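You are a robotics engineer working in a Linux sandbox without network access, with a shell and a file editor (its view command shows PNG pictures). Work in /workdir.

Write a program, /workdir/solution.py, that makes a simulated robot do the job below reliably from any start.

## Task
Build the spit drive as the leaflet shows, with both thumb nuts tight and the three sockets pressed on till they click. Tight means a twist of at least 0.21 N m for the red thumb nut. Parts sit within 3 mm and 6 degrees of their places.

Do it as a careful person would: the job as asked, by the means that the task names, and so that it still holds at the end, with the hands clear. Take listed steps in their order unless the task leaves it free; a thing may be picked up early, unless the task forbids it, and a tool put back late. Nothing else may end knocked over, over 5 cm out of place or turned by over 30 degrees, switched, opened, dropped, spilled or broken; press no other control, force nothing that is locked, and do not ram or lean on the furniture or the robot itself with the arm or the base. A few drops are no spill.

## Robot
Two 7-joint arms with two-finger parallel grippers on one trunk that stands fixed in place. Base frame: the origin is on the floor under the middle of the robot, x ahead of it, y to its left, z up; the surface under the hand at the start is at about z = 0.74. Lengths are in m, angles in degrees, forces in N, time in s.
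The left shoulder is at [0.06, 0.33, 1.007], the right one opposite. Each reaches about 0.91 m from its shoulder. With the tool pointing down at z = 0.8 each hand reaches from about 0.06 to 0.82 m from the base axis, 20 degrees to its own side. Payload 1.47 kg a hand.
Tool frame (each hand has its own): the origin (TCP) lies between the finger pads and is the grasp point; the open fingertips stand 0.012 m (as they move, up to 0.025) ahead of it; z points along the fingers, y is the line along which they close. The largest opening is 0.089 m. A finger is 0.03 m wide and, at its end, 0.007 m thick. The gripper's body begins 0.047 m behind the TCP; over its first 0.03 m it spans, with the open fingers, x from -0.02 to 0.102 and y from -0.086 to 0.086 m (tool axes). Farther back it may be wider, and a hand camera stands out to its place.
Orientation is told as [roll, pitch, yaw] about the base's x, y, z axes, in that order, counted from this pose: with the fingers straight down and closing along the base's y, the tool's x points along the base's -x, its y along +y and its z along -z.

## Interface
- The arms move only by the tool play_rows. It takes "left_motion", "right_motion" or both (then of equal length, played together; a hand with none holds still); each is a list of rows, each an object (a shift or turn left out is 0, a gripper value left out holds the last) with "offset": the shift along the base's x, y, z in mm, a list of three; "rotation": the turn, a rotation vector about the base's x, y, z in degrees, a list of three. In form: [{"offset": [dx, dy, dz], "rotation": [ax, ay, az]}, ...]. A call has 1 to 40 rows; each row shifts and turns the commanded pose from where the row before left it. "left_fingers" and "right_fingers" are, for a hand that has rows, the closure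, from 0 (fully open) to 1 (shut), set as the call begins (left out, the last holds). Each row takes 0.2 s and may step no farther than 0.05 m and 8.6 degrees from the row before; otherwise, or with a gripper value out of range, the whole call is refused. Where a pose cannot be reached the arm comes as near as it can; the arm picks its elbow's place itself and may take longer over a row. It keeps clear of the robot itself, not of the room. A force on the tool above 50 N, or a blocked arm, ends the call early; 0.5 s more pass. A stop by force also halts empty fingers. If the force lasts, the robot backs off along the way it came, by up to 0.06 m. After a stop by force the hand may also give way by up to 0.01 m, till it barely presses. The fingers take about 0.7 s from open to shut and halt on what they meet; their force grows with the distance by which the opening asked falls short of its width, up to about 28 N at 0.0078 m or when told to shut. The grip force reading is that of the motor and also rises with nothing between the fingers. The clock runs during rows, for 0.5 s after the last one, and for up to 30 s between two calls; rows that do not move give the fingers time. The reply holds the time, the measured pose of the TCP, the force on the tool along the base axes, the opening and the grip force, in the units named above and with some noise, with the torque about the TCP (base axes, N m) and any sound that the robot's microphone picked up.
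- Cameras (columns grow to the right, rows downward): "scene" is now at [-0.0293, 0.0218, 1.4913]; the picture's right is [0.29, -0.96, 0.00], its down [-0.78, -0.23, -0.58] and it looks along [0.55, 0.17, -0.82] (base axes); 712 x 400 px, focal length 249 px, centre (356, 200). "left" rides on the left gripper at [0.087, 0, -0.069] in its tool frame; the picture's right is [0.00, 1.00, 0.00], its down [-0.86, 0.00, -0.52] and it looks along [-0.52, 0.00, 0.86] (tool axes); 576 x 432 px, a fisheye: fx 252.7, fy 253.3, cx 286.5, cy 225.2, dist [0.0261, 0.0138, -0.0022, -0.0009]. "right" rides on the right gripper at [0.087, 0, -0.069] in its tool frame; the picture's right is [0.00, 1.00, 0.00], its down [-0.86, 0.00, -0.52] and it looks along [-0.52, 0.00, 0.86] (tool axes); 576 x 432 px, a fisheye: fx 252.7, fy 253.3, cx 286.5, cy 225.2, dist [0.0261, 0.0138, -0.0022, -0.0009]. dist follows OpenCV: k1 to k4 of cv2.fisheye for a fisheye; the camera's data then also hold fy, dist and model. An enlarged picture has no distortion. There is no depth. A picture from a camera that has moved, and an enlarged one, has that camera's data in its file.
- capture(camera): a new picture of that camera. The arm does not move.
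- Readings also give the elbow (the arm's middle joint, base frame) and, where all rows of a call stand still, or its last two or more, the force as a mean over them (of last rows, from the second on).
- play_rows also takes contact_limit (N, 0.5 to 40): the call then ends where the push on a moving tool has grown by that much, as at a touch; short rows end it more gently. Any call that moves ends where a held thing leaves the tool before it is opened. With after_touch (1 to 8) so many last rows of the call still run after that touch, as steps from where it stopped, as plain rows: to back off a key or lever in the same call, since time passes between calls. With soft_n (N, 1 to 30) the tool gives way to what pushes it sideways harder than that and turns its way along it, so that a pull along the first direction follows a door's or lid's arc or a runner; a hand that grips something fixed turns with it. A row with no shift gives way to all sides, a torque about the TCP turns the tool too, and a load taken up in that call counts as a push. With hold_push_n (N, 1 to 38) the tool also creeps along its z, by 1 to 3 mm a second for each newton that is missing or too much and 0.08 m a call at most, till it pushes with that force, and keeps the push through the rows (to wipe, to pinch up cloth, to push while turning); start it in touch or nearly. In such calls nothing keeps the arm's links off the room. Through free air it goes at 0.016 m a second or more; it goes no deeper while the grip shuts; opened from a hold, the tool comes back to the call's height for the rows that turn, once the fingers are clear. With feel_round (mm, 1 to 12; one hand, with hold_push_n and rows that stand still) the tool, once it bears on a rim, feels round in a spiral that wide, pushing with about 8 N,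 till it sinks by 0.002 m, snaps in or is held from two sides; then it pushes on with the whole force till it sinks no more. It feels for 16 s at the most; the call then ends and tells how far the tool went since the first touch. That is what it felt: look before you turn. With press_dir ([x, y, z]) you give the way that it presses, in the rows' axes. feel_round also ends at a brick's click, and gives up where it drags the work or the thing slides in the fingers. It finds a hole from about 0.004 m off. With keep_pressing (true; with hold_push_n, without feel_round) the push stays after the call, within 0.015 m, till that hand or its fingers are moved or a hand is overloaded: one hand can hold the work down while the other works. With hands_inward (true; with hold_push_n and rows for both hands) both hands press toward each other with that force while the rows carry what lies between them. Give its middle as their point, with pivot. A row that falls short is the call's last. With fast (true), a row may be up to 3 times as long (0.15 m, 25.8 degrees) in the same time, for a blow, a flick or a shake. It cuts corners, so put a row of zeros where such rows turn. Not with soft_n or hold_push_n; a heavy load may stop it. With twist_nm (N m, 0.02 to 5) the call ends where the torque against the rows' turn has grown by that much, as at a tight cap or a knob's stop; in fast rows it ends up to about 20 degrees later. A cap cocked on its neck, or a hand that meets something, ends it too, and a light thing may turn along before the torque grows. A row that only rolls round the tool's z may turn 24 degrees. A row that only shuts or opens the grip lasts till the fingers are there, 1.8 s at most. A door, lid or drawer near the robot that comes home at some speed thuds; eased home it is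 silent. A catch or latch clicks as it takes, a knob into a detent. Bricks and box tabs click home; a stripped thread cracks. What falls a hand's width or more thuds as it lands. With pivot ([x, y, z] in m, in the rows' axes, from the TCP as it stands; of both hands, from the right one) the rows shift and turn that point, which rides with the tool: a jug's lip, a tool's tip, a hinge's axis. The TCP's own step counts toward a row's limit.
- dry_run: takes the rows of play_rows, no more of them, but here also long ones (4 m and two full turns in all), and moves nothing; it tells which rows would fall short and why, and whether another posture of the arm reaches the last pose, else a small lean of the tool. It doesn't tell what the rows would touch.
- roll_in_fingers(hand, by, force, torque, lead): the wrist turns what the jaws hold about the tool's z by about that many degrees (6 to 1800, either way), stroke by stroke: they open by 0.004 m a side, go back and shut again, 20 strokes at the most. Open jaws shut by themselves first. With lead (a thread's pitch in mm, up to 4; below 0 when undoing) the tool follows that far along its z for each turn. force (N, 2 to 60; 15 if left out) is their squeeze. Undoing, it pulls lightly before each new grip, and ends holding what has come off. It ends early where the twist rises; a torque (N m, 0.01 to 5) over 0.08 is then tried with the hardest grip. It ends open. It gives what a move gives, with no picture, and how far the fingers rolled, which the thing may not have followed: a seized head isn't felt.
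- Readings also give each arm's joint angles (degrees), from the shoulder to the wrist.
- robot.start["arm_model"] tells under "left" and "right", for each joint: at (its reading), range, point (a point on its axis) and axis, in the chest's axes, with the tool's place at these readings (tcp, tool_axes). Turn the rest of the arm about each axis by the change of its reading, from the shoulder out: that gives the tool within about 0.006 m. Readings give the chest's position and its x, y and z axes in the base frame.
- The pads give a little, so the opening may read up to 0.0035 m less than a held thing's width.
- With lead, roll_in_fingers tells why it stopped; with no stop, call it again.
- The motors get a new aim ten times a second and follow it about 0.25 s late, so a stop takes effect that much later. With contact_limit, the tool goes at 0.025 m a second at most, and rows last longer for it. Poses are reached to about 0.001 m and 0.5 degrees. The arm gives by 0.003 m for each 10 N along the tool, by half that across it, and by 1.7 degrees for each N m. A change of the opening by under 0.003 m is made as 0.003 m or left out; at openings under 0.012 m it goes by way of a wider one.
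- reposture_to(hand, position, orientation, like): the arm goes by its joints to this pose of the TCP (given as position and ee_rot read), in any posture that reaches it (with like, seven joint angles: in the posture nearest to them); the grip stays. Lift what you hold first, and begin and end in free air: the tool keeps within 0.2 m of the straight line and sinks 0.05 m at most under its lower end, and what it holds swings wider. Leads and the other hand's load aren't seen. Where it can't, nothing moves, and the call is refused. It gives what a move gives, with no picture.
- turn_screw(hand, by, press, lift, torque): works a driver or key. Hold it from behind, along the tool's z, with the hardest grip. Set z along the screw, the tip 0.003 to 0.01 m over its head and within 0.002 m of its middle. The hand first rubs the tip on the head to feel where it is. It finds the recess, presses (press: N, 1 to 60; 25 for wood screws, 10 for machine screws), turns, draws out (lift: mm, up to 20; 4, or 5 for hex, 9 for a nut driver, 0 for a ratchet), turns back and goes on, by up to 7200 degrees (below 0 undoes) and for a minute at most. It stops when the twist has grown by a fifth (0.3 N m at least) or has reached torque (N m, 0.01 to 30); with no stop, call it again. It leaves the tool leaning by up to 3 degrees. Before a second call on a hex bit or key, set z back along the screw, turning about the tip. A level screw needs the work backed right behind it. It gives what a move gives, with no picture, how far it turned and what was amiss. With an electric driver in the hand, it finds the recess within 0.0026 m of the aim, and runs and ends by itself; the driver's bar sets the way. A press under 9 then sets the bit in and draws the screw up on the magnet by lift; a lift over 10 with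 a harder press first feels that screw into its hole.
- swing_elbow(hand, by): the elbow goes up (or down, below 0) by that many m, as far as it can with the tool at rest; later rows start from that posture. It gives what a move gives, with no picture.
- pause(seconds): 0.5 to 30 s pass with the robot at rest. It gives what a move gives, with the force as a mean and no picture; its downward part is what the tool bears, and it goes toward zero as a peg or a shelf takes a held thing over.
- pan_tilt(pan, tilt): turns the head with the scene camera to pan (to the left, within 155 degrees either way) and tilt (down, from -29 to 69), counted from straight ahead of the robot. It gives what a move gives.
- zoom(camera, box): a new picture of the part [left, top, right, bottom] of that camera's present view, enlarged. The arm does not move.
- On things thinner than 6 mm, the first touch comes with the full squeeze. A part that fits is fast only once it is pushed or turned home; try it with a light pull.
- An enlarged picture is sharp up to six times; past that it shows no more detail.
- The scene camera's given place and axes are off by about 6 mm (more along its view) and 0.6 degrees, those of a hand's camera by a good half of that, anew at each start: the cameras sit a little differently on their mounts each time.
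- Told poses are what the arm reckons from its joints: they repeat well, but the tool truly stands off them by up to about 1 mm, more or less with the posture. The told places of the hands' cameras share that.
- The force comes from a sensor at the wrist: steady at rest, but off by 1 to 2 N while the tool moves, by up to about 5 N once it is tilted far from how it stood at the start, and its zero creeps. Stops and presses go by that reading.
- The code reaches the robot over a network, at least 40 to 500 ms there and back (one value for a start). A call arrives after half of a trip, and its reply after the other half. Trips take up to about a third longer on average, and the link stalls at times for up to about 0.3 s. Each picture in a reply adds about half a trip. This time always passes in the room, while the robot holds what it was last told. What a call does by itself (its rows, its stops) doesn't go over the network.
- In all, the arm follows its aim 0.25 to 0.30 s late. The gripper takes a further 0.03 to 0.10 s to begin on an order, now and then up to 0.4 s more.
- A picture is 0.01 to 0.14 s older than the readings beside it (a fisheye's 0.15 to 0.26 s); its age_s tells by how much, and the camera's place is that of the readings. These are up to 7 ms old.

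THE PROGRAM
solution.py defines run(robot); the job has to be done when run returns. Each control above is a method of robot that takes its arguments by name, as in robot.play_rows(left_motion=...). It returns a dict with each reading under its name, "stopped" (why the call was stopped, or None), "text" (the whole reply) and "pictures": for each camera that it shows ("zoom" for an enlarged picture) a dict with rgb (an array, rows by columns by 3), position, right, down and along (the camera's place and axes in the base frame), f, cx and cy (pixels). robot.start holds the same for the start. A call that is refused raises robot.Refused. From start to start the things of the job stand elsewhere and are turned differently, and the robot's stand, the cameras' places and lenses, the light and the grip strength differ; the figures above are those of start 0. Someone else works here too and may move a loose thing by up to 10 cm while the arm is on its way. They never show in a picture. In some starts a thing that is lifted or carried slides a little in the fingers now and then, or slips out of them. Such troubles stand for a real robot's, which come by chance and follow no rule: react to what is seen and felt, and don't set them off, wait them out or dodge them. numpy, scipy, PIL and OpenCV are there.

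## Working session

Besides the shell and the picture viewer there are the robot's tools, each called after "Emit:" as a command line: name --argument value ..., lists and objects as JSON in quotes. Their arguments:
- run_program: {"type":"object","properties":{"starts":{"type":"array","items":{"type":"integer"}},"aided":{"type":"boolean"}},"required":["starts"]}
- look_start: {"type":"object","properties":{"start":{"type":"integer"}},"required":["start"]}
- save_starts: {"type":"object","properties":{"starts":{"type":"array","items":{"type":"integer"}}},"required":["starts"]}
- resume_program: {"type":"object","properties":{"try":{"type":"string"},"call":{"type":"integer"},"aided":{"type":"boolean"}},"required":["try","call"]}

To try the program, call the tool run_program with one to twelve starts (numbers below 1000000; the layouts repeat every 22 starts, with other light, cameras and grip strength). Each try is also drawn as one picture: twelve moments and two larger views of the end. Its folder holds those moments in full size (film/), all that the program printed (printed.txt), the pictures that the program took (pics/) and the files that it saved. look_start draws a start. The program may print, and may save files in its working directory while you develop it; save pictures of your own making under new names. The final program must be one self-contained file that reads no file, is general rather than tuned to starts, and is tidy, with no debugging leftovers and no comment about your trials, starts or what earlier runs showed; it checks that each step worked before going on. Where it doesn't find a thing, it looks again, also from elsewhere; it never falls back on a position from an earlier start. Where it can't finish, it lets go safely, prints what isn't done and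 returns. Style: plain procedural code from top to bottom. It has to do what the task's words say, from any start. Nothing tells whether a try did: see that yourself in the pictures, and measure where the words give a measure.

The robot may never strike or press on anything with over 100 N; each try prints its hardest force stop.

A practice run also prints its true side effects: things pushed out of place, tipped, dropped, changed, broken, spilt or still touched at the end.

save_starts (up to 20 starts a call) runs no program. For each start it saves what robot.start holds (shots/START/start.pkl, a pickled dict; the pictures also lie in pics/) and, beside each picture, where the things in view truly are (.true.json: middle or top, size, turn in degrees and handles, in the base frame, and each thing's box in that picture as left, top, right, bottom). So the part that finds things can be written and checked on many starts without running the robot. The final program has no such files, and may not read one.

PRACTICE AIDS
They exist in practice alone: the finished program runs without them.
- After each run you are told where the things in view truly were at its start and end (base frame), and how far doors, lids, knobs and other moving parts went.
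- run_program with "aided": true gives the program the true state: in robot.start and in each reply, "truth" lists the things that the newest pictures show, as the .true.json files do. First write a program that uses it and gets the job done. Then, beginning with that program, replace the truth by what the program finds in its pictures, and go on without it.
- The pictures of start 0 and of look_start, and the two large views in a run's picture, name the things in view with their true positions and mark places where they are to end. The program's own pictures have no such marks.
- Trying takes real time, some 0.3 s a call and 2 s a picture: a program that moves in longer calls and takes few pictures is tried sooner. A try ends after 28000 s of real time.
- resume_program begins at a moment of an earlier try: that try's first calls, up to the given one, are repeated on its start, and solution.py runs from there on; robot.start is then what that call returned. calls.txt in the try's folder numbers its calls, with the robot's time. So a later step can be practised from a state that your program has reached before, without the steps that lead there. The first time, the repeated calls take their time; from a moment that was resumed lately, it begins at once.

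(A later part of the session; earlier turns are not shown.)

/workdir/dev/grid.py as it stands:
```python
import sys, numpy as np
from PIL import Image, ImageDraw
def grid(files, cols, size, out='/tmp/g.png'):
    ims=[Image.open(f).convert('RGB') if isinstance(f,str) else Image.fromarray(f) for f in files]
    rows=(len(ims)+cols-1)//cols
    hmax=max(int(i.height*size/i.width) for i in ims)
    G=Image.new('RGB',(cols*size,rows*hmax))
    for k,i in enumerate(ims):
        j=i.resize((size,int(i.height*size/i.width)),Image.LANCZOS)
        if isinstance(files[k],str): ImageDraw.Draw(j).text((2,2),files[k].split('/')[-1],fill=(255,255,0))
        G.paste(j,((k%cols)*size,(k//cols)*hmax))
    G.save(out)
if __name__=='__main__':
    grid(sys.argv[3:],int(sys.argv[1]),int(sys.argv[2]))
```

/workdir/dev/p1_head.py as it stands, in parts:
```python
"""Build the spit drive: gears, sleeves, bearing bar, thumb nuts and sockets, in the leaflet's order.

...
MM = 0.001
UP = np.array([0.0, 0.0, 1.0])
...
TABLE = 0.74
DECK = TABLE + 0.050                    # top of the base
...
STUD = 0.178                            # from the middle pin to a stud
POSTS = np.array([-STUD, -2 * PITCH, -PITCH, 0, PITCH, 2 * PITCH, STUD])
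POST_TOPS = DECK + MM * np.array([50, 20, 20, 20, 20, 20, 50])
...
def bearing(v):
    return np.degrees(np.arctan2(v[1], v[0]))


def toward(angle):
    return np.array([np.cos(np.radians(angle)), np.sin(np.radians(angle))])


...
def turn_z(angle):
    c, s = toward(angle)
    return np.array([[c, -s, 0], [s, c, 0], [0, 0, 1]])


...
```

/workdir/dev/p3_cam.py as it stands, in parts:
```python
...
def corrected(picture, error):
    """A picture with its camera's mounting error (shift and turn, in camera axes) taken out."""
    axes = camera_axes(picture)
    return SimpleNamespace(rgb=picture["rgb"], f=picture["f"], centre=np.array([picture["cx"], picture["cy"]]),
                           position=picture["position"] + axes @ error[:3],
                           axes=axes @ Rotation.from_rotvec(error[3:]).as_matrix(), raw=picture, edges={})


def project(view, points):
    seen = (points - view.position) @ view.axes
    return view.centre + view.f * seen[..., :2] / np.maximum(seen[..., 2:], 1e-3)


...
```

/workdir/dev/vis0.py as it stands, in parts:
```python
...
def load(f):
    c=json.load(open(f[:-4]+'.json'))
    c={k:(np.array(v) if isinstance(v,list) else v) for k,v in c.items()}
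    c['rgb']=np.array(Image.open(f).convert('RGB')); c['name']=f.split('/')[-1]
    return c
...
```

View /tmp/g.png

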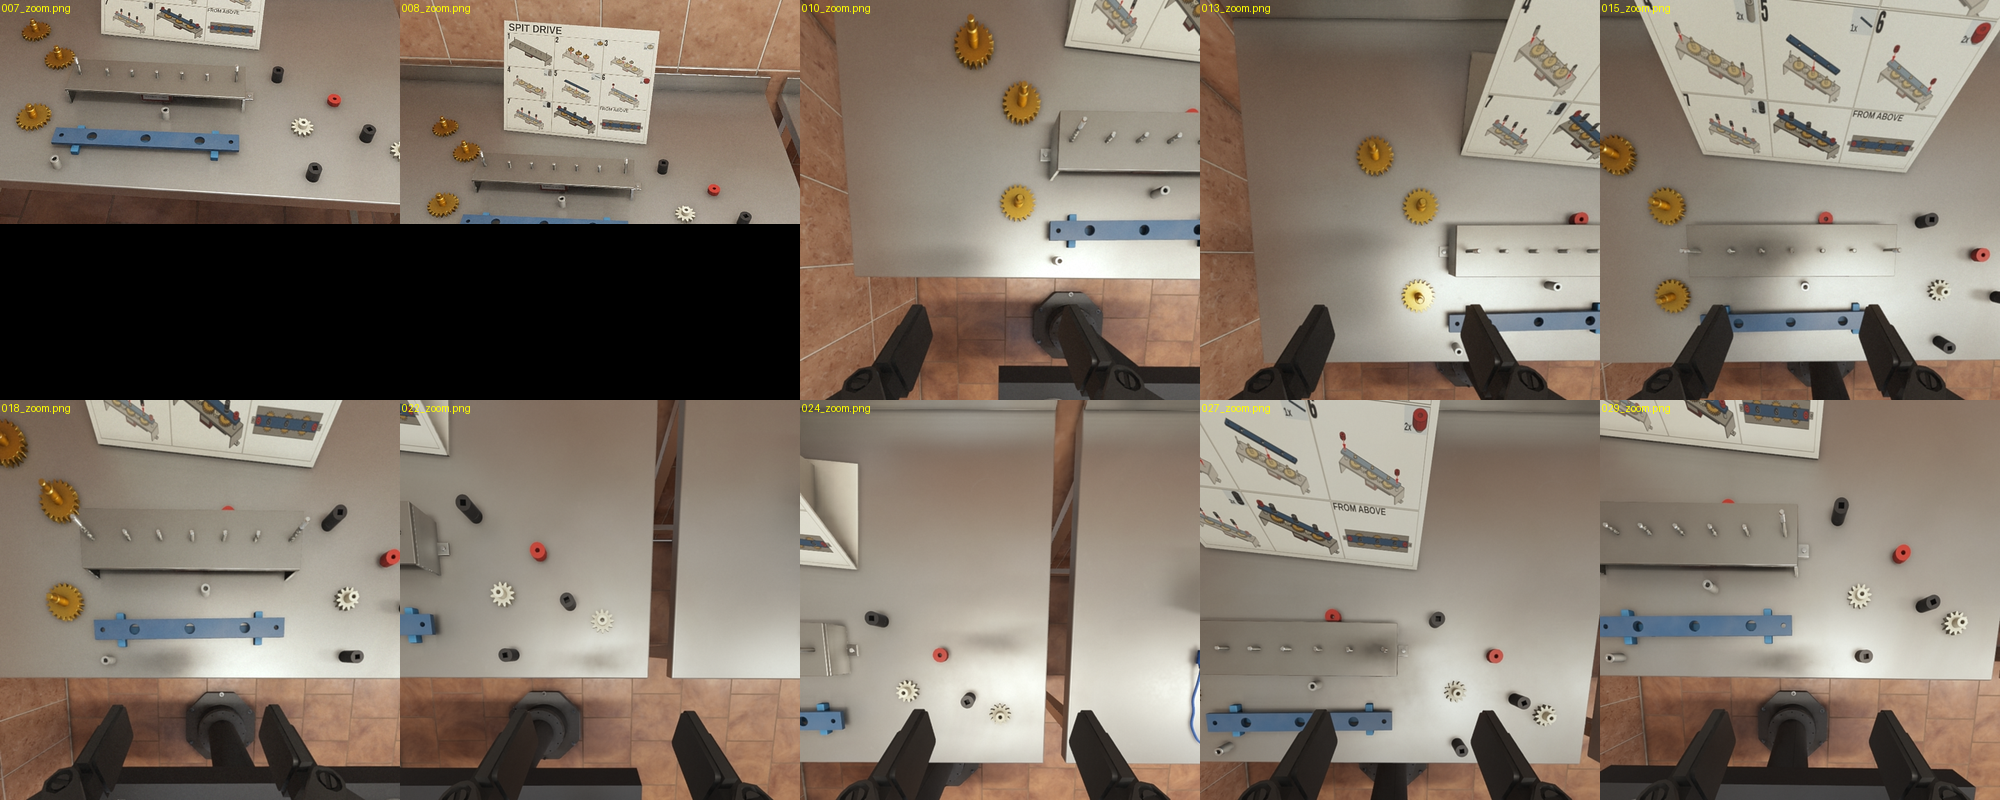

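```bash
cd /workdir; cat > dev/p4_wire.py <<'EOF'
# ---------------------------------------------------------------- outlines
# An outline is an array of edge points about a thing's foot: place, direction, and whether the
# point goes round with the thing's yaw.

def edge_points(places, directions, spins):
    return np.column_stack([np.asarray(places) * MM, directions, np.full(len(places), float(spins))])


def ring(radius, z, facing=None, count=None):
    """A level circle (sizes in mm), or only its half that faces the given bearing."""
    count = count or int(16 + 2 * radius)
    if facing is None:
        angles = np.linspace(0, 360, count, endpoint=False)
    else:
        angles = facing + np.linspace(-75, 75, count // 2)
    c, s = toward(angles)
    return edge_points(np.c_[radius * c, radius * s, z + 0 * c], np.c_[-s, c, 0 * c], False)


def spokes(radius, z, count):
    """What a rim of teeth looks like whatever its yaw."""
    c, s = toward(np.linspace(0, 360, count, endpoint=False))
    return edge_points(np.c_[radius * c, radius * s, z + 0 * c], np.c_[c, s, 0 * c], False)


def lines(corners, spacing, spins=True):
    pieces = []
    for a, b in zip(np.array(corners[:-1], float), np.array(corners[1:], float)):
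        count = max(1, round(np.linalg.norm(b - a) / spacing))
        places = a + np.outer((np.arange(count) + 0.5) / count, b - a)
        pieces.append(edge_points(places, np.tile((b - a) / np.linalg.norm(b - a), (count, 1)), spins))
    return np.vstack(pieces)


def flanks(radius, low, high, facing):
    """The two sides of an upright cylinder as seen from a bearing."""
    feet = [radius * toward(facing + side) for side in (-87, 87)]
    return np.vstack([lines([[*foot, low], [*foot, high]], 2.5, False) for foot in feet])


def placed(outline, yaw, shift=(0, 0, 0)):
    result = outline.copy()
    spins = outline[:, 6] > 0
    for columns in (slice(0, 3), slice(3, 6)):
        result[spins, columns] = outline[spins, columns] @ turn_z(yaw).T
    result[:, :3] += shift
    return result


def teeth(count, profile):
    """The top edges of a gear's teeth, from the (radius, half width) pairs along one flank."""
    root = profile[0][0]
    tooth = [lines([[r, side * w, 10] for r, w in profile], 3) for side in (-1, 1)]
    tooth.append(placed(lines([[root, -1, 10], [root, 1, 10]], 3), 180 / count))
    return np.vstack([placed(np.vstack(tooth), 360 * k / count) for k in range(count)])


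def outline_of(kind, facing):
    """The edges of a thing that show from the bearing `facing`."""
    if kind == "brass gear":
        pieces = [teeth(20, [(30.3, 2.4), (33, 2.3), (35.6, 1.6), (38, 0.7)]), ring(4.9, 46), ring(5.9, 45, facing),
                  ring(10, 33.5, facing), flanks(10, 14, 32, facing)]
    elif kind == "white gear":
        pieces = [teeth(12, [(16.2, 2.6), (19, 2.5), (21.6, 1.8), (24, 0.7)]), ring(4.3, 23.3), ring(5, 24),
                  ring(9.8, 23.6), ring(10, 10, facing)]
    elif kind == "sleeve":
        pieces = [ring(4.4, 25.3), ring(5.1, 26), ring(9.5, 25.3), ring(9.5, 0, facing), flanks(9.5, 2, 24, facing)]
    elif kind == "thumb nut":
        pieces = [ring(4.2, 18.4), ring(4.8, 19), ring(14.5, 19), ring(14.7, 7, facing)]
    elif kind == "socket":
        square = lines([[7.2, 0, 32], [0, 7.2, 32], [-7.2, 0, 32], [0, -7.2, 32], [7.2, 0, 32]], 1.2)
        pieces = [square, ring(13.5, 32), ring(13.5, 0, facing), flanks(13.5, 2, 30, facing)]
    elif kind == "pin":
        pieces = [ring(2.8, 0), ring(4, -1.2, facing), flanks(4, -12, -2, facing)]
    elif kind == "stud":
        pieces = [ring(3, 0), ring(4, -1, facing), flanks(4, -12, -2, facing)]
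    elif kind == "bar":
        holes = [placed(ring(radius, 8), 0, (place, 0, 0))
                 for place, radius in zip(POSTS[[0, 1, 3, 5, 6]], (5.2, 10.9, 10.9, 10.9, 5.2))]
        pieces = holes + [lines([[-195, -20, 8], [195, -20, 8], [195, 20, 8], [-195, 20, 8], [-195, -20, 8]], 6)]
        pieces = [np.c_[piece[:, :6], np.ones(len(piece))] for piece in pieces]
    else:
        pieces = [lines([[-210, 0, 2], [210, 0, 2], [210, -LEAFLET_LEAN, 265], [-210, -LEAFLET_LEAN, 265],
                         [-210, 0, 2]], 20)]
    return np.vstack(pieces)


# ---------------------------------------------------------------- matching outlines

def edge_field(view, blur, power):
    """Each pixel's edge direction as a doubled angle; power 1 leaves the contrast out."""
    blur = round(max(blur, 0.8) * 2) / 2
    if (blur, power) not in view.edges:
        image = cv2.GaussianBlur(np.sqrt(view.rgb.astype(np.float32) + 8), (0, 0), blur)
        gx, gy = cv2.Sobel(image, cv2.CV_32F, 1, 0), cv2.Sobel(image, cv2.CV_32F, 0, 1)
        energy = (gx * gx + gy * gy).sum(2)
        scale = (energy + 4 * np.median(energy) + 0.02 / blur ** 2) ** -power
        view.edges[blur, power] = np.dstack([(gx * gx - gy * gy).sum(2) * scale, 2 * (gx * gy).sum(2) * scale])
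    return view.edges[blur, power]


def edge_scores(view, outline, shifts, blur, power=1.0):
    """How well the picture's edges follow the outline at each of the shifts (blur in m)."""
    distance = np.linalg.norm(shifts.mean(0) + outline[:, :3].mean(0) - view.position)
    field = edge_field(view, blur * view.f / distance, power).astype(np.float32)
    points = ((outline[:, :3] - view.position) @ view.axes).astype(np.float32)
    along = (outline[:, 3:6] @ view.axes).astype(np.float32)
    cx, cy, f = np.float32([*view.centre, view.f])
    scores = []
    for batch in np.array_split((shifts @ view.axes).astype(np.float32), len(shifts) // 4000 + 1):
        depth = np.maximum(batch[:, 2:] + points[:, 2], 0.001)
        x, y = (batch[:, :1] + points[:, 0]) / depth, (batch[:, 1:2] + points[:, 1]) / depth
        dx, dy = along[:, 0] - x * along[:, 2], along[:, 1] - y * along[:, 2]
        edge = cv2.remap(field, cx + f * x, cy + f * y, cv2.INTER_LINEAR)
        agreement = edge[..., 0] * (dy * dy - dx * dx) - edge[..., 1] * 2 * dx * dy
        scores.append((agreement / (dx * dx + dy * dy + 1e-9)).mean(1))
    return np.concatenate(scores)


def grid_of(*axes):
    return np.stack(np.meshgrid(*axes, indexing="ij"), -1).reshape(-1, len(axes))


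def fit(view, outline, start, span, step, finest=0.1 * MM):
    """Fit [x, y, z, yaw, lean] within start +- span, from a grid of that step down to a fine one.

    The lean is about the y axis. Returns the pose and its quality, from 0 (no such edges) to 1.
    """
    def posed(yaw, lean):
        result = placed(outline, yaw)
        axes = Rotation.from_euler("y", lean, degrees=True).as_matrix()
        return np.c_[(result[:, :3] - middle) @ axes.T + middle, result[:, 3:6] @ axes.T]

    middle = UP * outline[:, 2].mean()
    best, span = np.array(start, float), np.array(span, float)
    reach = np.linalg.norm(outline[:, :3] - middle, axis=1).max()
    while True:
        steps = np.r_[[step] * 3, [np.degrees(1.5 * step / reach)] * 2]
        ranges = [b + s * np.arange(-n, n + 1) for b, s, n in zip(best, steps, np.ceil(span / steps - 1e-6))]
        shifts, turns = grid_of(*ranges[:3]), grid_of(*ranges[3:])
        scores = np.array([edge_scores(view, posed(*turn), shifts, 0.5 * step, 0.8) for turn in turns])
        i, j = np.unravel_index(scores.argmax(), scores.shape)
        best = np.r_[shifts[j], turns[i]]
        if step <= finest:
            return best, edge_scores(view, posed(*best[3:]), best[None, :3], 0.25 * MM)[0]
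        span, step = np.where(span > 0, steps, 0), step / 2


def fit_upright(view, kind, foot, reach, yaw=0.0, yaw_span=None, step=1.2 * MM):
    """Fit a thing that stands upright near a known place."""
    outline = outline_of(kind, bearing(view.position - foot))
    if yaw_span is None:
        yaw_span = PARTS[kind].period / 2 if kind in PARTS else 0
    return fit(view, outline, [*foot, yaw, 0], [reach, reach, 0, yaw_span, 0], step)


EOF
cat > dev/parts_tmp.py <<'EOF'
LEAFLET_LEAN=130
PARTS={k:SimpleNamespace(period=p) for k,p in (("brass gear",18),("white gear",30),("sleeve",0),("thumb nut",0),("socket",90))}
EOF
cat > dev/dbg.py <<'EOF'
import sys, json, pickle, glob, time
sys.path.insert(0,'/workdir/dev')
from grid import grid
from PIL import Image
np.set_printoptions(precision=2,suppress=True,linewidth=170)
def loadraw(f):
    c=json.load(open(f[:-4]+'.json'))
    c={k:(np.array(v) if isinstance(v,list) else v) for k,v in c.items()}
    c['rgb']=np.array(Image.open(f).convert('RGB')); return c
def overlay(view,outline,pose,crop=True,size=400,img=None):
    o=placed(outline,pose[3]); mid=UP*outline[:,2].mean()
    P=(o[:,:3]-mid)@Rotation.from_euler('y',pose[4] if len(pose)>4 else 0,degrees=True).as_matrix().T+mid+pose[:3]
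    uv=project(view,P)
    if not crop:
        im=view.rgb.copy() if img is None else img
        for u in uv: cv2.circle(im,tuple(np.round(u).astype(int).tolist()),1,(0,255,255),-1)
        return im
    c=(uv.min(0)+uv.max(0))/2; h=(uv.max(0)-uv.min(0)).max()*0.6; k=size/2/h
    im=cv2.warpAffine(view.rgb,np.float32([[k,0,size/2-k*c[0]],[0,k,size/2-k*c[1]]]),(size,size),flags=cv2.INTER_CUBIC)
    for u in (uv-c)*k+size/2: cv2.circle(im,tuple(np.round(u*8).astype(int).tolist()),10,(0,255,255),-1,cv2.LINE_AA,3)
    return im
EOF
cat > /tmp/t1.py <<'EOF'
D=np.load('dev/x1.npy')[:6]; p='runs/004_start1/pics/'; ims=[]
for f,k,c,d in (('006','brass gear',(0.419,0.264),0),('012','sleeve',(0.365,0.166),0),('018','white gear',(0.381,-0.272),1),('024','thumb nut',(0.321,-0.438),1),('030','socket',(0.59,-0.412),1)):
    v=corrected(loadraw(p+f+'_zoom.png'),D*d); t=time.time()
    q,s=fit_upright(v,k,np.r_[c,TABLE],0.012); print(k,(q[:2]-c)*1000,q[3],round(s,2),round(time.time()-t,2))
    ims.append(overlay(v,outline_of(k,bearing(v.position-q[:3])),q))
v=corrected(loadraw('runs/005_start1/pics/018_zoom.png'),D)
q,s=fit_upright(v,'pin',np.array([0.4753,-0.0402,0.81]),0.012); print(q*1000,s); ims.append(overlay(v,outline_of('pin',180),q))
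for f in ('012_start4','012_start18'):
  V=pickle.load(open(f'runs/{f}/views.pkl','rb')); v=corrected(V[1][1],np.zeros(6))
  for LEAFLET_LEAN in (120,135,150,165,180):
    t=time.time(); q,s=fit(v,outline_of('leaflet',0),[0.77,0.1,TABLE,90,0],[0.17,0.2,0,22,0],0.006,0.001); print(LEAFLET_LEAN,q,s,time.time()-t)
    if LEAFLET_LEAN==150: ims.append(overlay(v,outline_of('leaflet',0),q))
grid(ims,4,400)
EOF
cat dev/p1_head.py dev/parts_tmp.py dev/p3_cam.py dev/p4_wire.py dev/dbg.py /tmp/t1.py > /tmp/r.py; python3 /tmp/r.py
```

```text
brass gear [ 2.85 -1.35] -1.8667398390015444 0.81 0.23
sleeve [ 3.15 -0.53] 0.0 0.83 0.19
white gear [0.9 0.3] 1.3621262753402925 0.89 0.17
thumb nut [1.05 0.52] 0.0 0.91 0.19
socket [1.57 0.37] -14.83025131230788 0.98 0.24
[475.9 -40.2 810.    0.    0. ] 0.741159
120 [ 0.71  0.28  0.74 76.35  0.  ] 0.55142576 0.27736449241638184
135 [ 0.69  0.28  0.74 76.22  0.  ] 0.672128 0.17024707794189453
150 [ 0.69  0.29  0.74 76.57  0.  ] 0.95992917 0.18428587913513184
165 [ 0.67  0.29  0.74 76.28  0.  ] 0.8326759 0.18219637870788574
180 [ 0.66  0.29  0.74 76.44  0.  ] 0.5596636 0.19566822052001953
120 [ 0.87  0.13  0.74 84.73  0.  ] 0.57984954 0.278597354888916
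135 [ 0.87  0.13  0.74 85.33  0.  ] 0.7272858 0.17968249320983887
150 [ 0.87  0.13  0.74 85.68  0.  ] 0.9256299 0.18925833702087402
165 [ 0.86  0.13  0.74 86.24  0.  ] 0.8490954 0.18397831916809082
180 [ 0.85  0.13  0.74 86.34  0.  ] 0.7590689 0.20031356811523438
```

View /tmp/g.png

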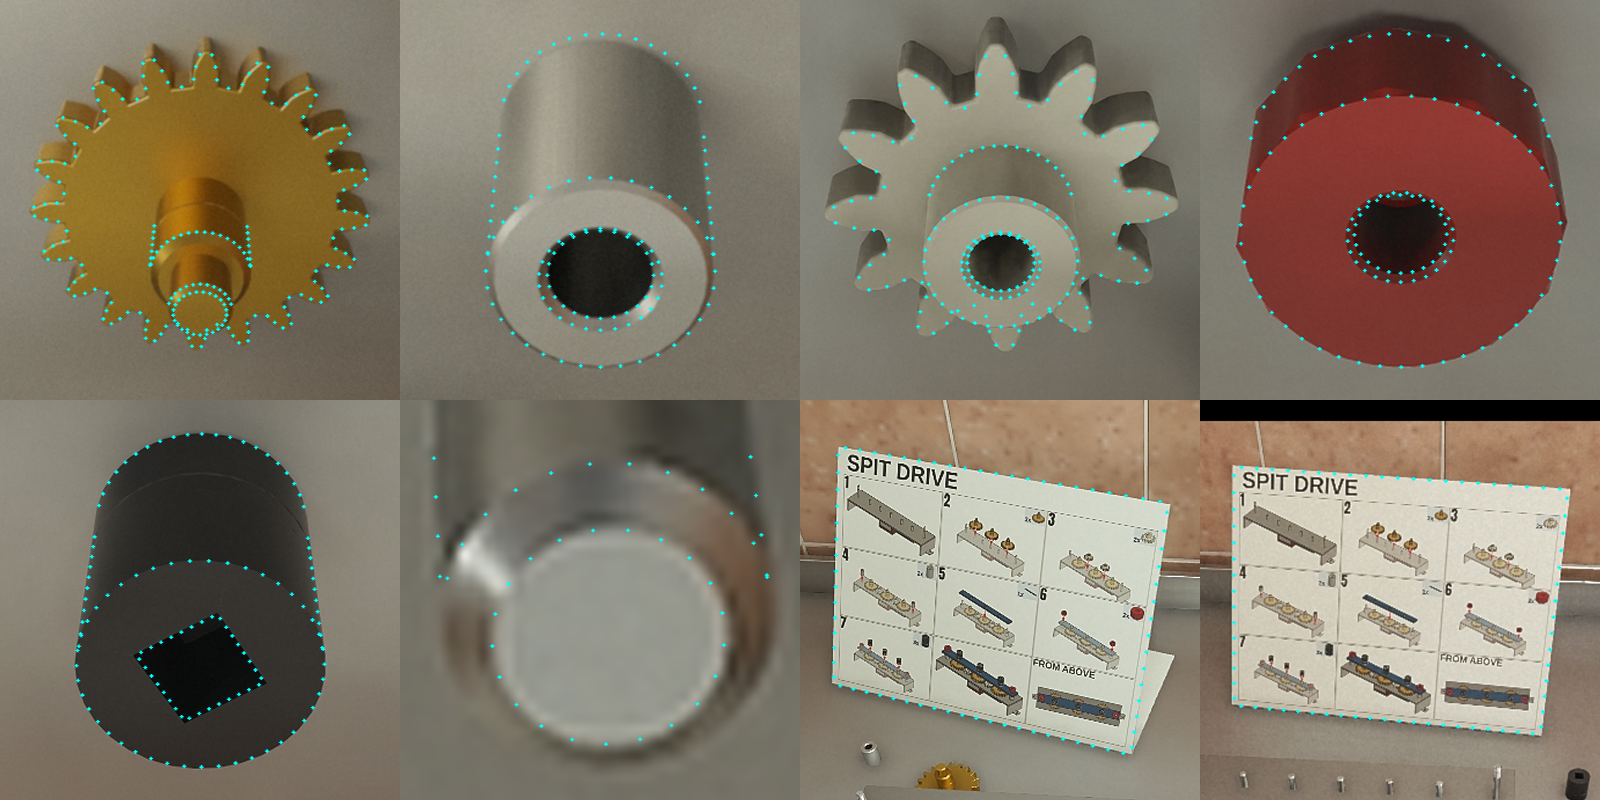

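```bash
cd /workdir; cat > /tmp/t2.py <<'EOF'
D=np.load('dev/x1.npy')[:6]
# deck size
for f in ('013','023','030','039','045','055'):
    v=corrected(loadraw(f'runs/005_start1/pics/{f}_zoom.png'),D)
    out=[]
    for name,mk,rng in (('side+',lambda a:[[-170,a,0],[170,a,0]],np.arange(40,60,.25)),('side-',lambda a:[[-170,-a,0],[170,-a,0]],np.arange(40,60,.25)),('end+',lambda a:[[a,-40,0],[a,40,0]],np.arange(185,215,.25)),('end-',lambda a:[[-a,-40,0],[-a,40,0]],np.arange(185,215,.25))):
        s=[edge_scores(v,placed(lines(mk(a),3),89.8),np.array([[0.4753,-0.0402,0.7916]]),0.0002,0.7)[0] for a in rng]
        if max(s)>0.1: out.append((name,float(rng[np.argmax(s)])))
    print(f,out)
def base_outline(facing):
    posts=[placed(outline_of('stud' if abs(s)==STUD else 'pin',facing),0,(s,0,z-DECK)) for s,z in zip(POSTS,POST_TOPS)]
    o=np.vstack(posts+[lines([[-200,-48,0],[200,-48,0],[200,48,0],[-200,48,0],[-200,-48,0]],14)]); o[:,6]=1; return o
ims=[]
for f in ('012_start4','012_start18'):
    V=pickle.load(open(f'runs/{f}/views.pkl','rb')); v=corrected(V[0][1],np.zeros(6))
    t=time.time(); o=base_outline(90); q,s=fit(v,o,[0.56,0.05,DECK,90,0],[0.22,0.25,0,8,0],0.003,0.0005); print(q*1000,s,time.time()-t)
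    ims.append(overlay(v,o,q,False))
    t=time.time(); o=outline_of('bar',0); q,s=fit(v,o,[0.42,0.05,TABLE+0.014,90,0],[0.22,0.3,0,25,0],0.004,0.0005); print(q*1000,s,time.time()-t)
    ims[-1]=overlay(v,o,q,False,img=ims[-1])
grid(ims,2,712)
EOF
cat dev/p1_head.py dev/parts_tmp.py dev/p3_cam.py dev/p4_wire.py dev/dbg.py /tmp/t2.py > /tmp/r.py; python3 /tmp/r.py
```

```text
013 [('side+', 49.25), ('side-', 49.0), ('end-', 199.25)]
023 [('side+', 49.0), ('side-', 49.5), ('end+', 199.5)]
030 [('side+', 48.25), ('side-', 49.0), ('end-', 198.5)]
039 [('side+', 48.5), ('side-', 48.75), ('end+', 198.75)]
045 [('side+', 48.0), ('side-', 51.0), ('end-', 198.75)]
055 [('side+', 49.75), ('side-', 50.75), ('end+', 199.75)]
[  482.     168.5    790.   90156.96     0.  ] 0.5196052 3.7941370010375977
[  410.5    135.5    754.   90219.52     0.  ] 0.28650758 4.692599058151245
[  683.75   154.62   790.   90313.92     0.  ] 0.49906233 3.6929118633270264
[  530.5    161.5    754.   90878.09     0.  ] 0.93294287 4.544847011566162
```

View /tmp/g.png

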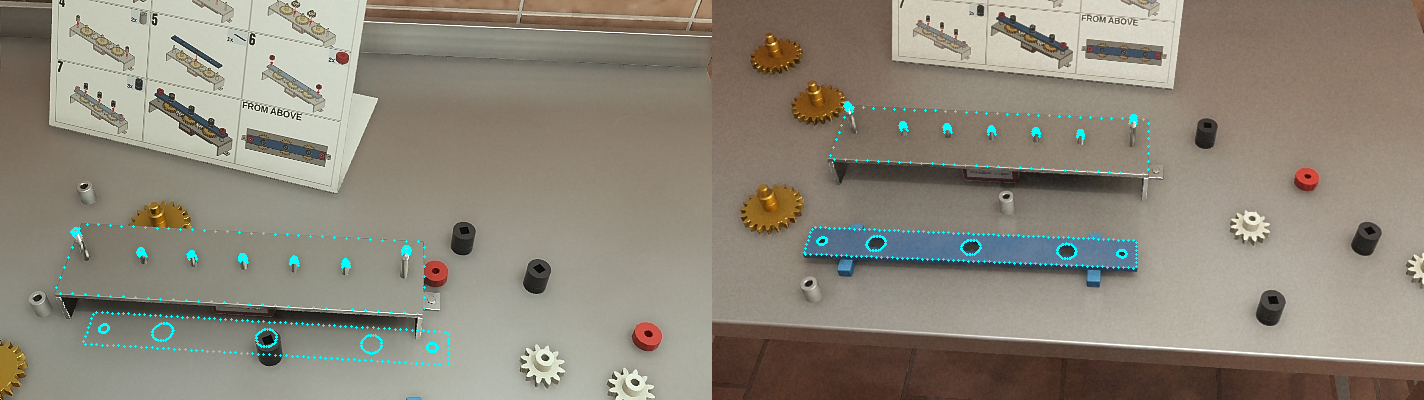

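```bash
cd /workdir; ls; ls dev runs; wc -l dev/*.py
```

```text
dev
pics
runs
shots
solution.py
start0
dev:
dbg.py
e1.py
e2.py
e3.py
e4.py
e5.py
e6.py
e7.py
e8.py
e9.py
grid.py
lib0.py
p1_head.py
p2_move.py
p3_cam.py
p4_wire.py
parts_tmp.py
vis0.py
x1.npy

runs:
002_start1
003_start1
004_start1
005_start1
006_start1
007_start1
008_start1
009_start1
010_start1
011_start1
012_start18
012_start4
   21 dev/dbg.py
   18 dev/e1.py
   22 dev/e2.py
   33 dev/e3.py
   40 dev/e4.py
   27 dev/e5.py
   36 dev/e6.py
   24 dev/e7.py
   33 dev/e8.py
   27 dev/e9.py
   14 dev/grid.py
   30 dev/lib0.py
   77 dev/p1_head.py
   58 dev/p2_move.py
   41 dev/p3_cam.py
  156 dev/p4_wire.py
    2 dev/parts_tmp.py
   34 dev/vis0.py
  693 total
```

```bash
cd /workdir/dev; cat p1_head.py p2_move.py p3_cam.py
```

```text
"""Build the spit drive: gears, sleeves, bearing bar, thumb nuts and sockets, in the leaflet's order.

Lengths are in m and angles in degrees. A tool pose is [x, y, z, head, tilt]: head is the bearing
of the camera's side of the gripper, tilt the lean of the fingers from straight down toward head.
"""
from types import SimpleNamespace

import cv2
import numpy as np
from scipy.optimize import least_squares
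from scipy.spatial.transform import Rotation

MM = 0.001
UP = np.array([0.0, 0.0, 1.0])
HANDS = ("left", "right")
SIDE = {"left": 1, "right": -1}

TABLE = 0.74
DECK = TABLE + 0.050                    # top of the base
PITCH = 0.0566                          # from pin to pin
STUD = 0.178                            # from the middle pin to a stud
POSTS = np.array([-STUD, -2 * PITCH, -PITCH, 0, PITCH, 2 * PITCH, STUD])
POST_TOPS = DECK + MM * np.array([50, 20, 20, 20, 20, 20, 50])

FULL_OPEN = 0.0889
FULL_STRETCH = 0.632                    # from the shoulder to the wrist


class Trouble(Exception):
    """A step did not work."""


# ---------------------------------------------------------------- geometry

def bearing(v):
    return np.degrees(np.arctan2(v[1], v[0]))


def toward(angle):
    return np.array([np.cos(np.radians(angle)), np.sin(np.radians(angle))])


def wrap(angle, period=360.0):
    return (angle + period / 2) % period - period / 2


def turn_z(angle):
    c, s = toward(angle)
    return np.array([[c, -s, 0], [s, c, 0], [0, 0, 1]])


def tool_axes(head, tilt):
    c, s = toward(tilt)
    return turn_z(head) @ np.array([[c, 0, s], [0, -1, 0], [s, 0, -c]])


def tip_depth(opening):
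    """How far the fingertips stand ahead of the TCP."""
    return MM * np.interp(opening / MM, [0, 22, 34, 44, 67, 89], [25.4, 25.2, 24.6, 23.6, 19.4, 12.1])


def stretch(job, hand, pose):
    """The distance from shoulder to wrist that a tool pose needs."""
    z = tool_axes(*pose[3:])[:, 2]
    v = pose[:3] - 0.247 * z - job.shoulder[hand]
    return np.hypot(v @ z, np.linalg.norm(v - (v @ z) * z) - 0.076)


def outward(job, hand, point):
    """The bearing from a shoulder to a point: with this head the last joint is in mid range."""
    return bearing(np.asarray(point[:2]) - job.shoulder[hand][:2])


def post_top(job, index):
    return np.r_[job.base[:2] + POSTS[index] * toward(job.base[2]), POST_TOPS[index]]


# ---------------------------------------------------------------- moving

def call(job, control, **arguments):
    """Use a control of the robot and keep its readings."""
    reply = getattr(job.robot, control)(**arguments)
    job.reading.update({key: value for key, value in reply.items() if key != "pictures"})
    return reply


def measured_axes(job, hand):
    turn = Rotation.from_euler("xyz", job.reading[hand + "_ee_rot"], degrees=True)
    return turn.as_matrix() @ np.diag([-1.0, 1.0, -1.0])


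def pose_of(job, hand):
    """The measured tool pose, with the head counted as far round as the wrist is turned."""
    position = np.array(job.reading[hand + "_position"])
    axes = measured_axes(job, hand)
    rough = outward(job, hand, position) + SIDE[hand] * job.reading[hand + "_joint angles"][6]
    head = rough + wrap(bearing(axes[:, 1]) + 90 - rough)
    return np.r_[position, head, np.degrees(np.arcsin(axes[2, 0]))]


def opening_of(job, hand):
    return job.reading[hand + "_opening"]


def poses_between(start, goal, step, turn):
    change = goal - start
    count = max(np.linalg.norm(change[:3]) / step, np.linalg.norm(change[3:]) / turn, 1)
    count = int(np.ceil(count))
    return [start + change * k / count for k in range(1, count + 1)]


def move(job, hand, *goals, step=0.04, turn=8.0, rest=0, **options):
    """Go through the goals in straight lines; returns why the arm stopped early, or None."""
    pose, axes = pose_of(job, hand), measured_axes(job, hand)
    rows = []
    for goal in goals:
        for ahead in poses_between(pose, np.asarray(goal, float), step, turn):
            axes_ahead = tool_axes(*ahead[3:])
            rotation = Rotation.from_matrix(axes_ahead @ axes.T).as_rotvec(degrees=True)
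            rows.append({"offset": ((ahead[:3] - pose[:3]) / MM).tolist(), "rotation": rotation.tolist()})
            pose, axes = ahead, axes_ahead
    rows += [{}] * rest
    for first in range(0, len(rows), 40):
        reply = call(job, "play_rows", **{hand + "_motion": rows[first:first + 40]}, **options)
        if reply["stopped"]:
            return reply["stopped"]
    return None


def set_fingers(job, hand, opening):
    """Drive the fingers to an opening; 0 grips with full force."""
    closure = float(np.clip(1 - opening / FULL_OPEN, 0, 1))
    call(job, "play_rows", **{hand + "_motion": [{}], hand + "_fingers": closure})


# ---------------------------------------------------------------- pictures

def camera_axes(picture):
    return np.column_stack([picture["right"], picture["down"], picture["along"]])


def corrected(picture, error):
    """A picture with its camera's mounting error (shift and turn, in camera axes) taken out."""
    axes = camera_axes(picture)
    return SimpleNamespace(rgb=picture["rgb"], f=picture["f"], centre=np.array([picture["cx"], picture["cy"]]),
                           position=picture["position"] + axes @ error[:3],
                           axes=axes @ Rotation.from_rotvec(error[3:]).as_matrix(), raw=picture, edges={})


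def project(view, points):
    seen = (points - view.position) @ view.axes
    return view.centre + view.f * seen[..., :2] / np.maximum(seen[..., 2:], 1e-3)


def look(job, camera, point, radius):
    """An enlarged picture of what lies within the radius of a point."""
    lens = job.lens[camera]
    if camera == "scene":
        position, axes = lens["position"], camera_axes(lens)
    else:
        tool = measured_axes(job, camera)
        position = pose_of(job, camera)[:3] + tool @ job.mount[camera][0]
        axes = tool @ job.mount[camera][1]
    ray = (np.asarray(point) - position) @ axes
    off_axis = np.arctan2(np.hypot(*ray[:2]), ray[2])
    spread = np.arctan2(radius, np.linalg.norm(ray))
    if camera == "scene":
        off_axis, spread = np.tan(off_axis), np.tan(spread)
    middle = np.array([lens["cx"], lens["cy"]]) + lens["f"] * off_axis * toward(bearing(ray))
    size = np.array(lens["rgb"].shape[1::-1]) - 1
    half = np.clip(lens["f"] * spread * (np.array([1, 0.56]) if camera == "scene" else np.ones(2)), 25, size / 2)
    middle = np.clip(middle, half, size - half)
    reply = call(job, "zoom", camera=camera, box=np.r_[middle - half, middle + half].round().tolist())
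    return corrected(reply["pictures"]["zoom"], job.camera_error[camera])
```

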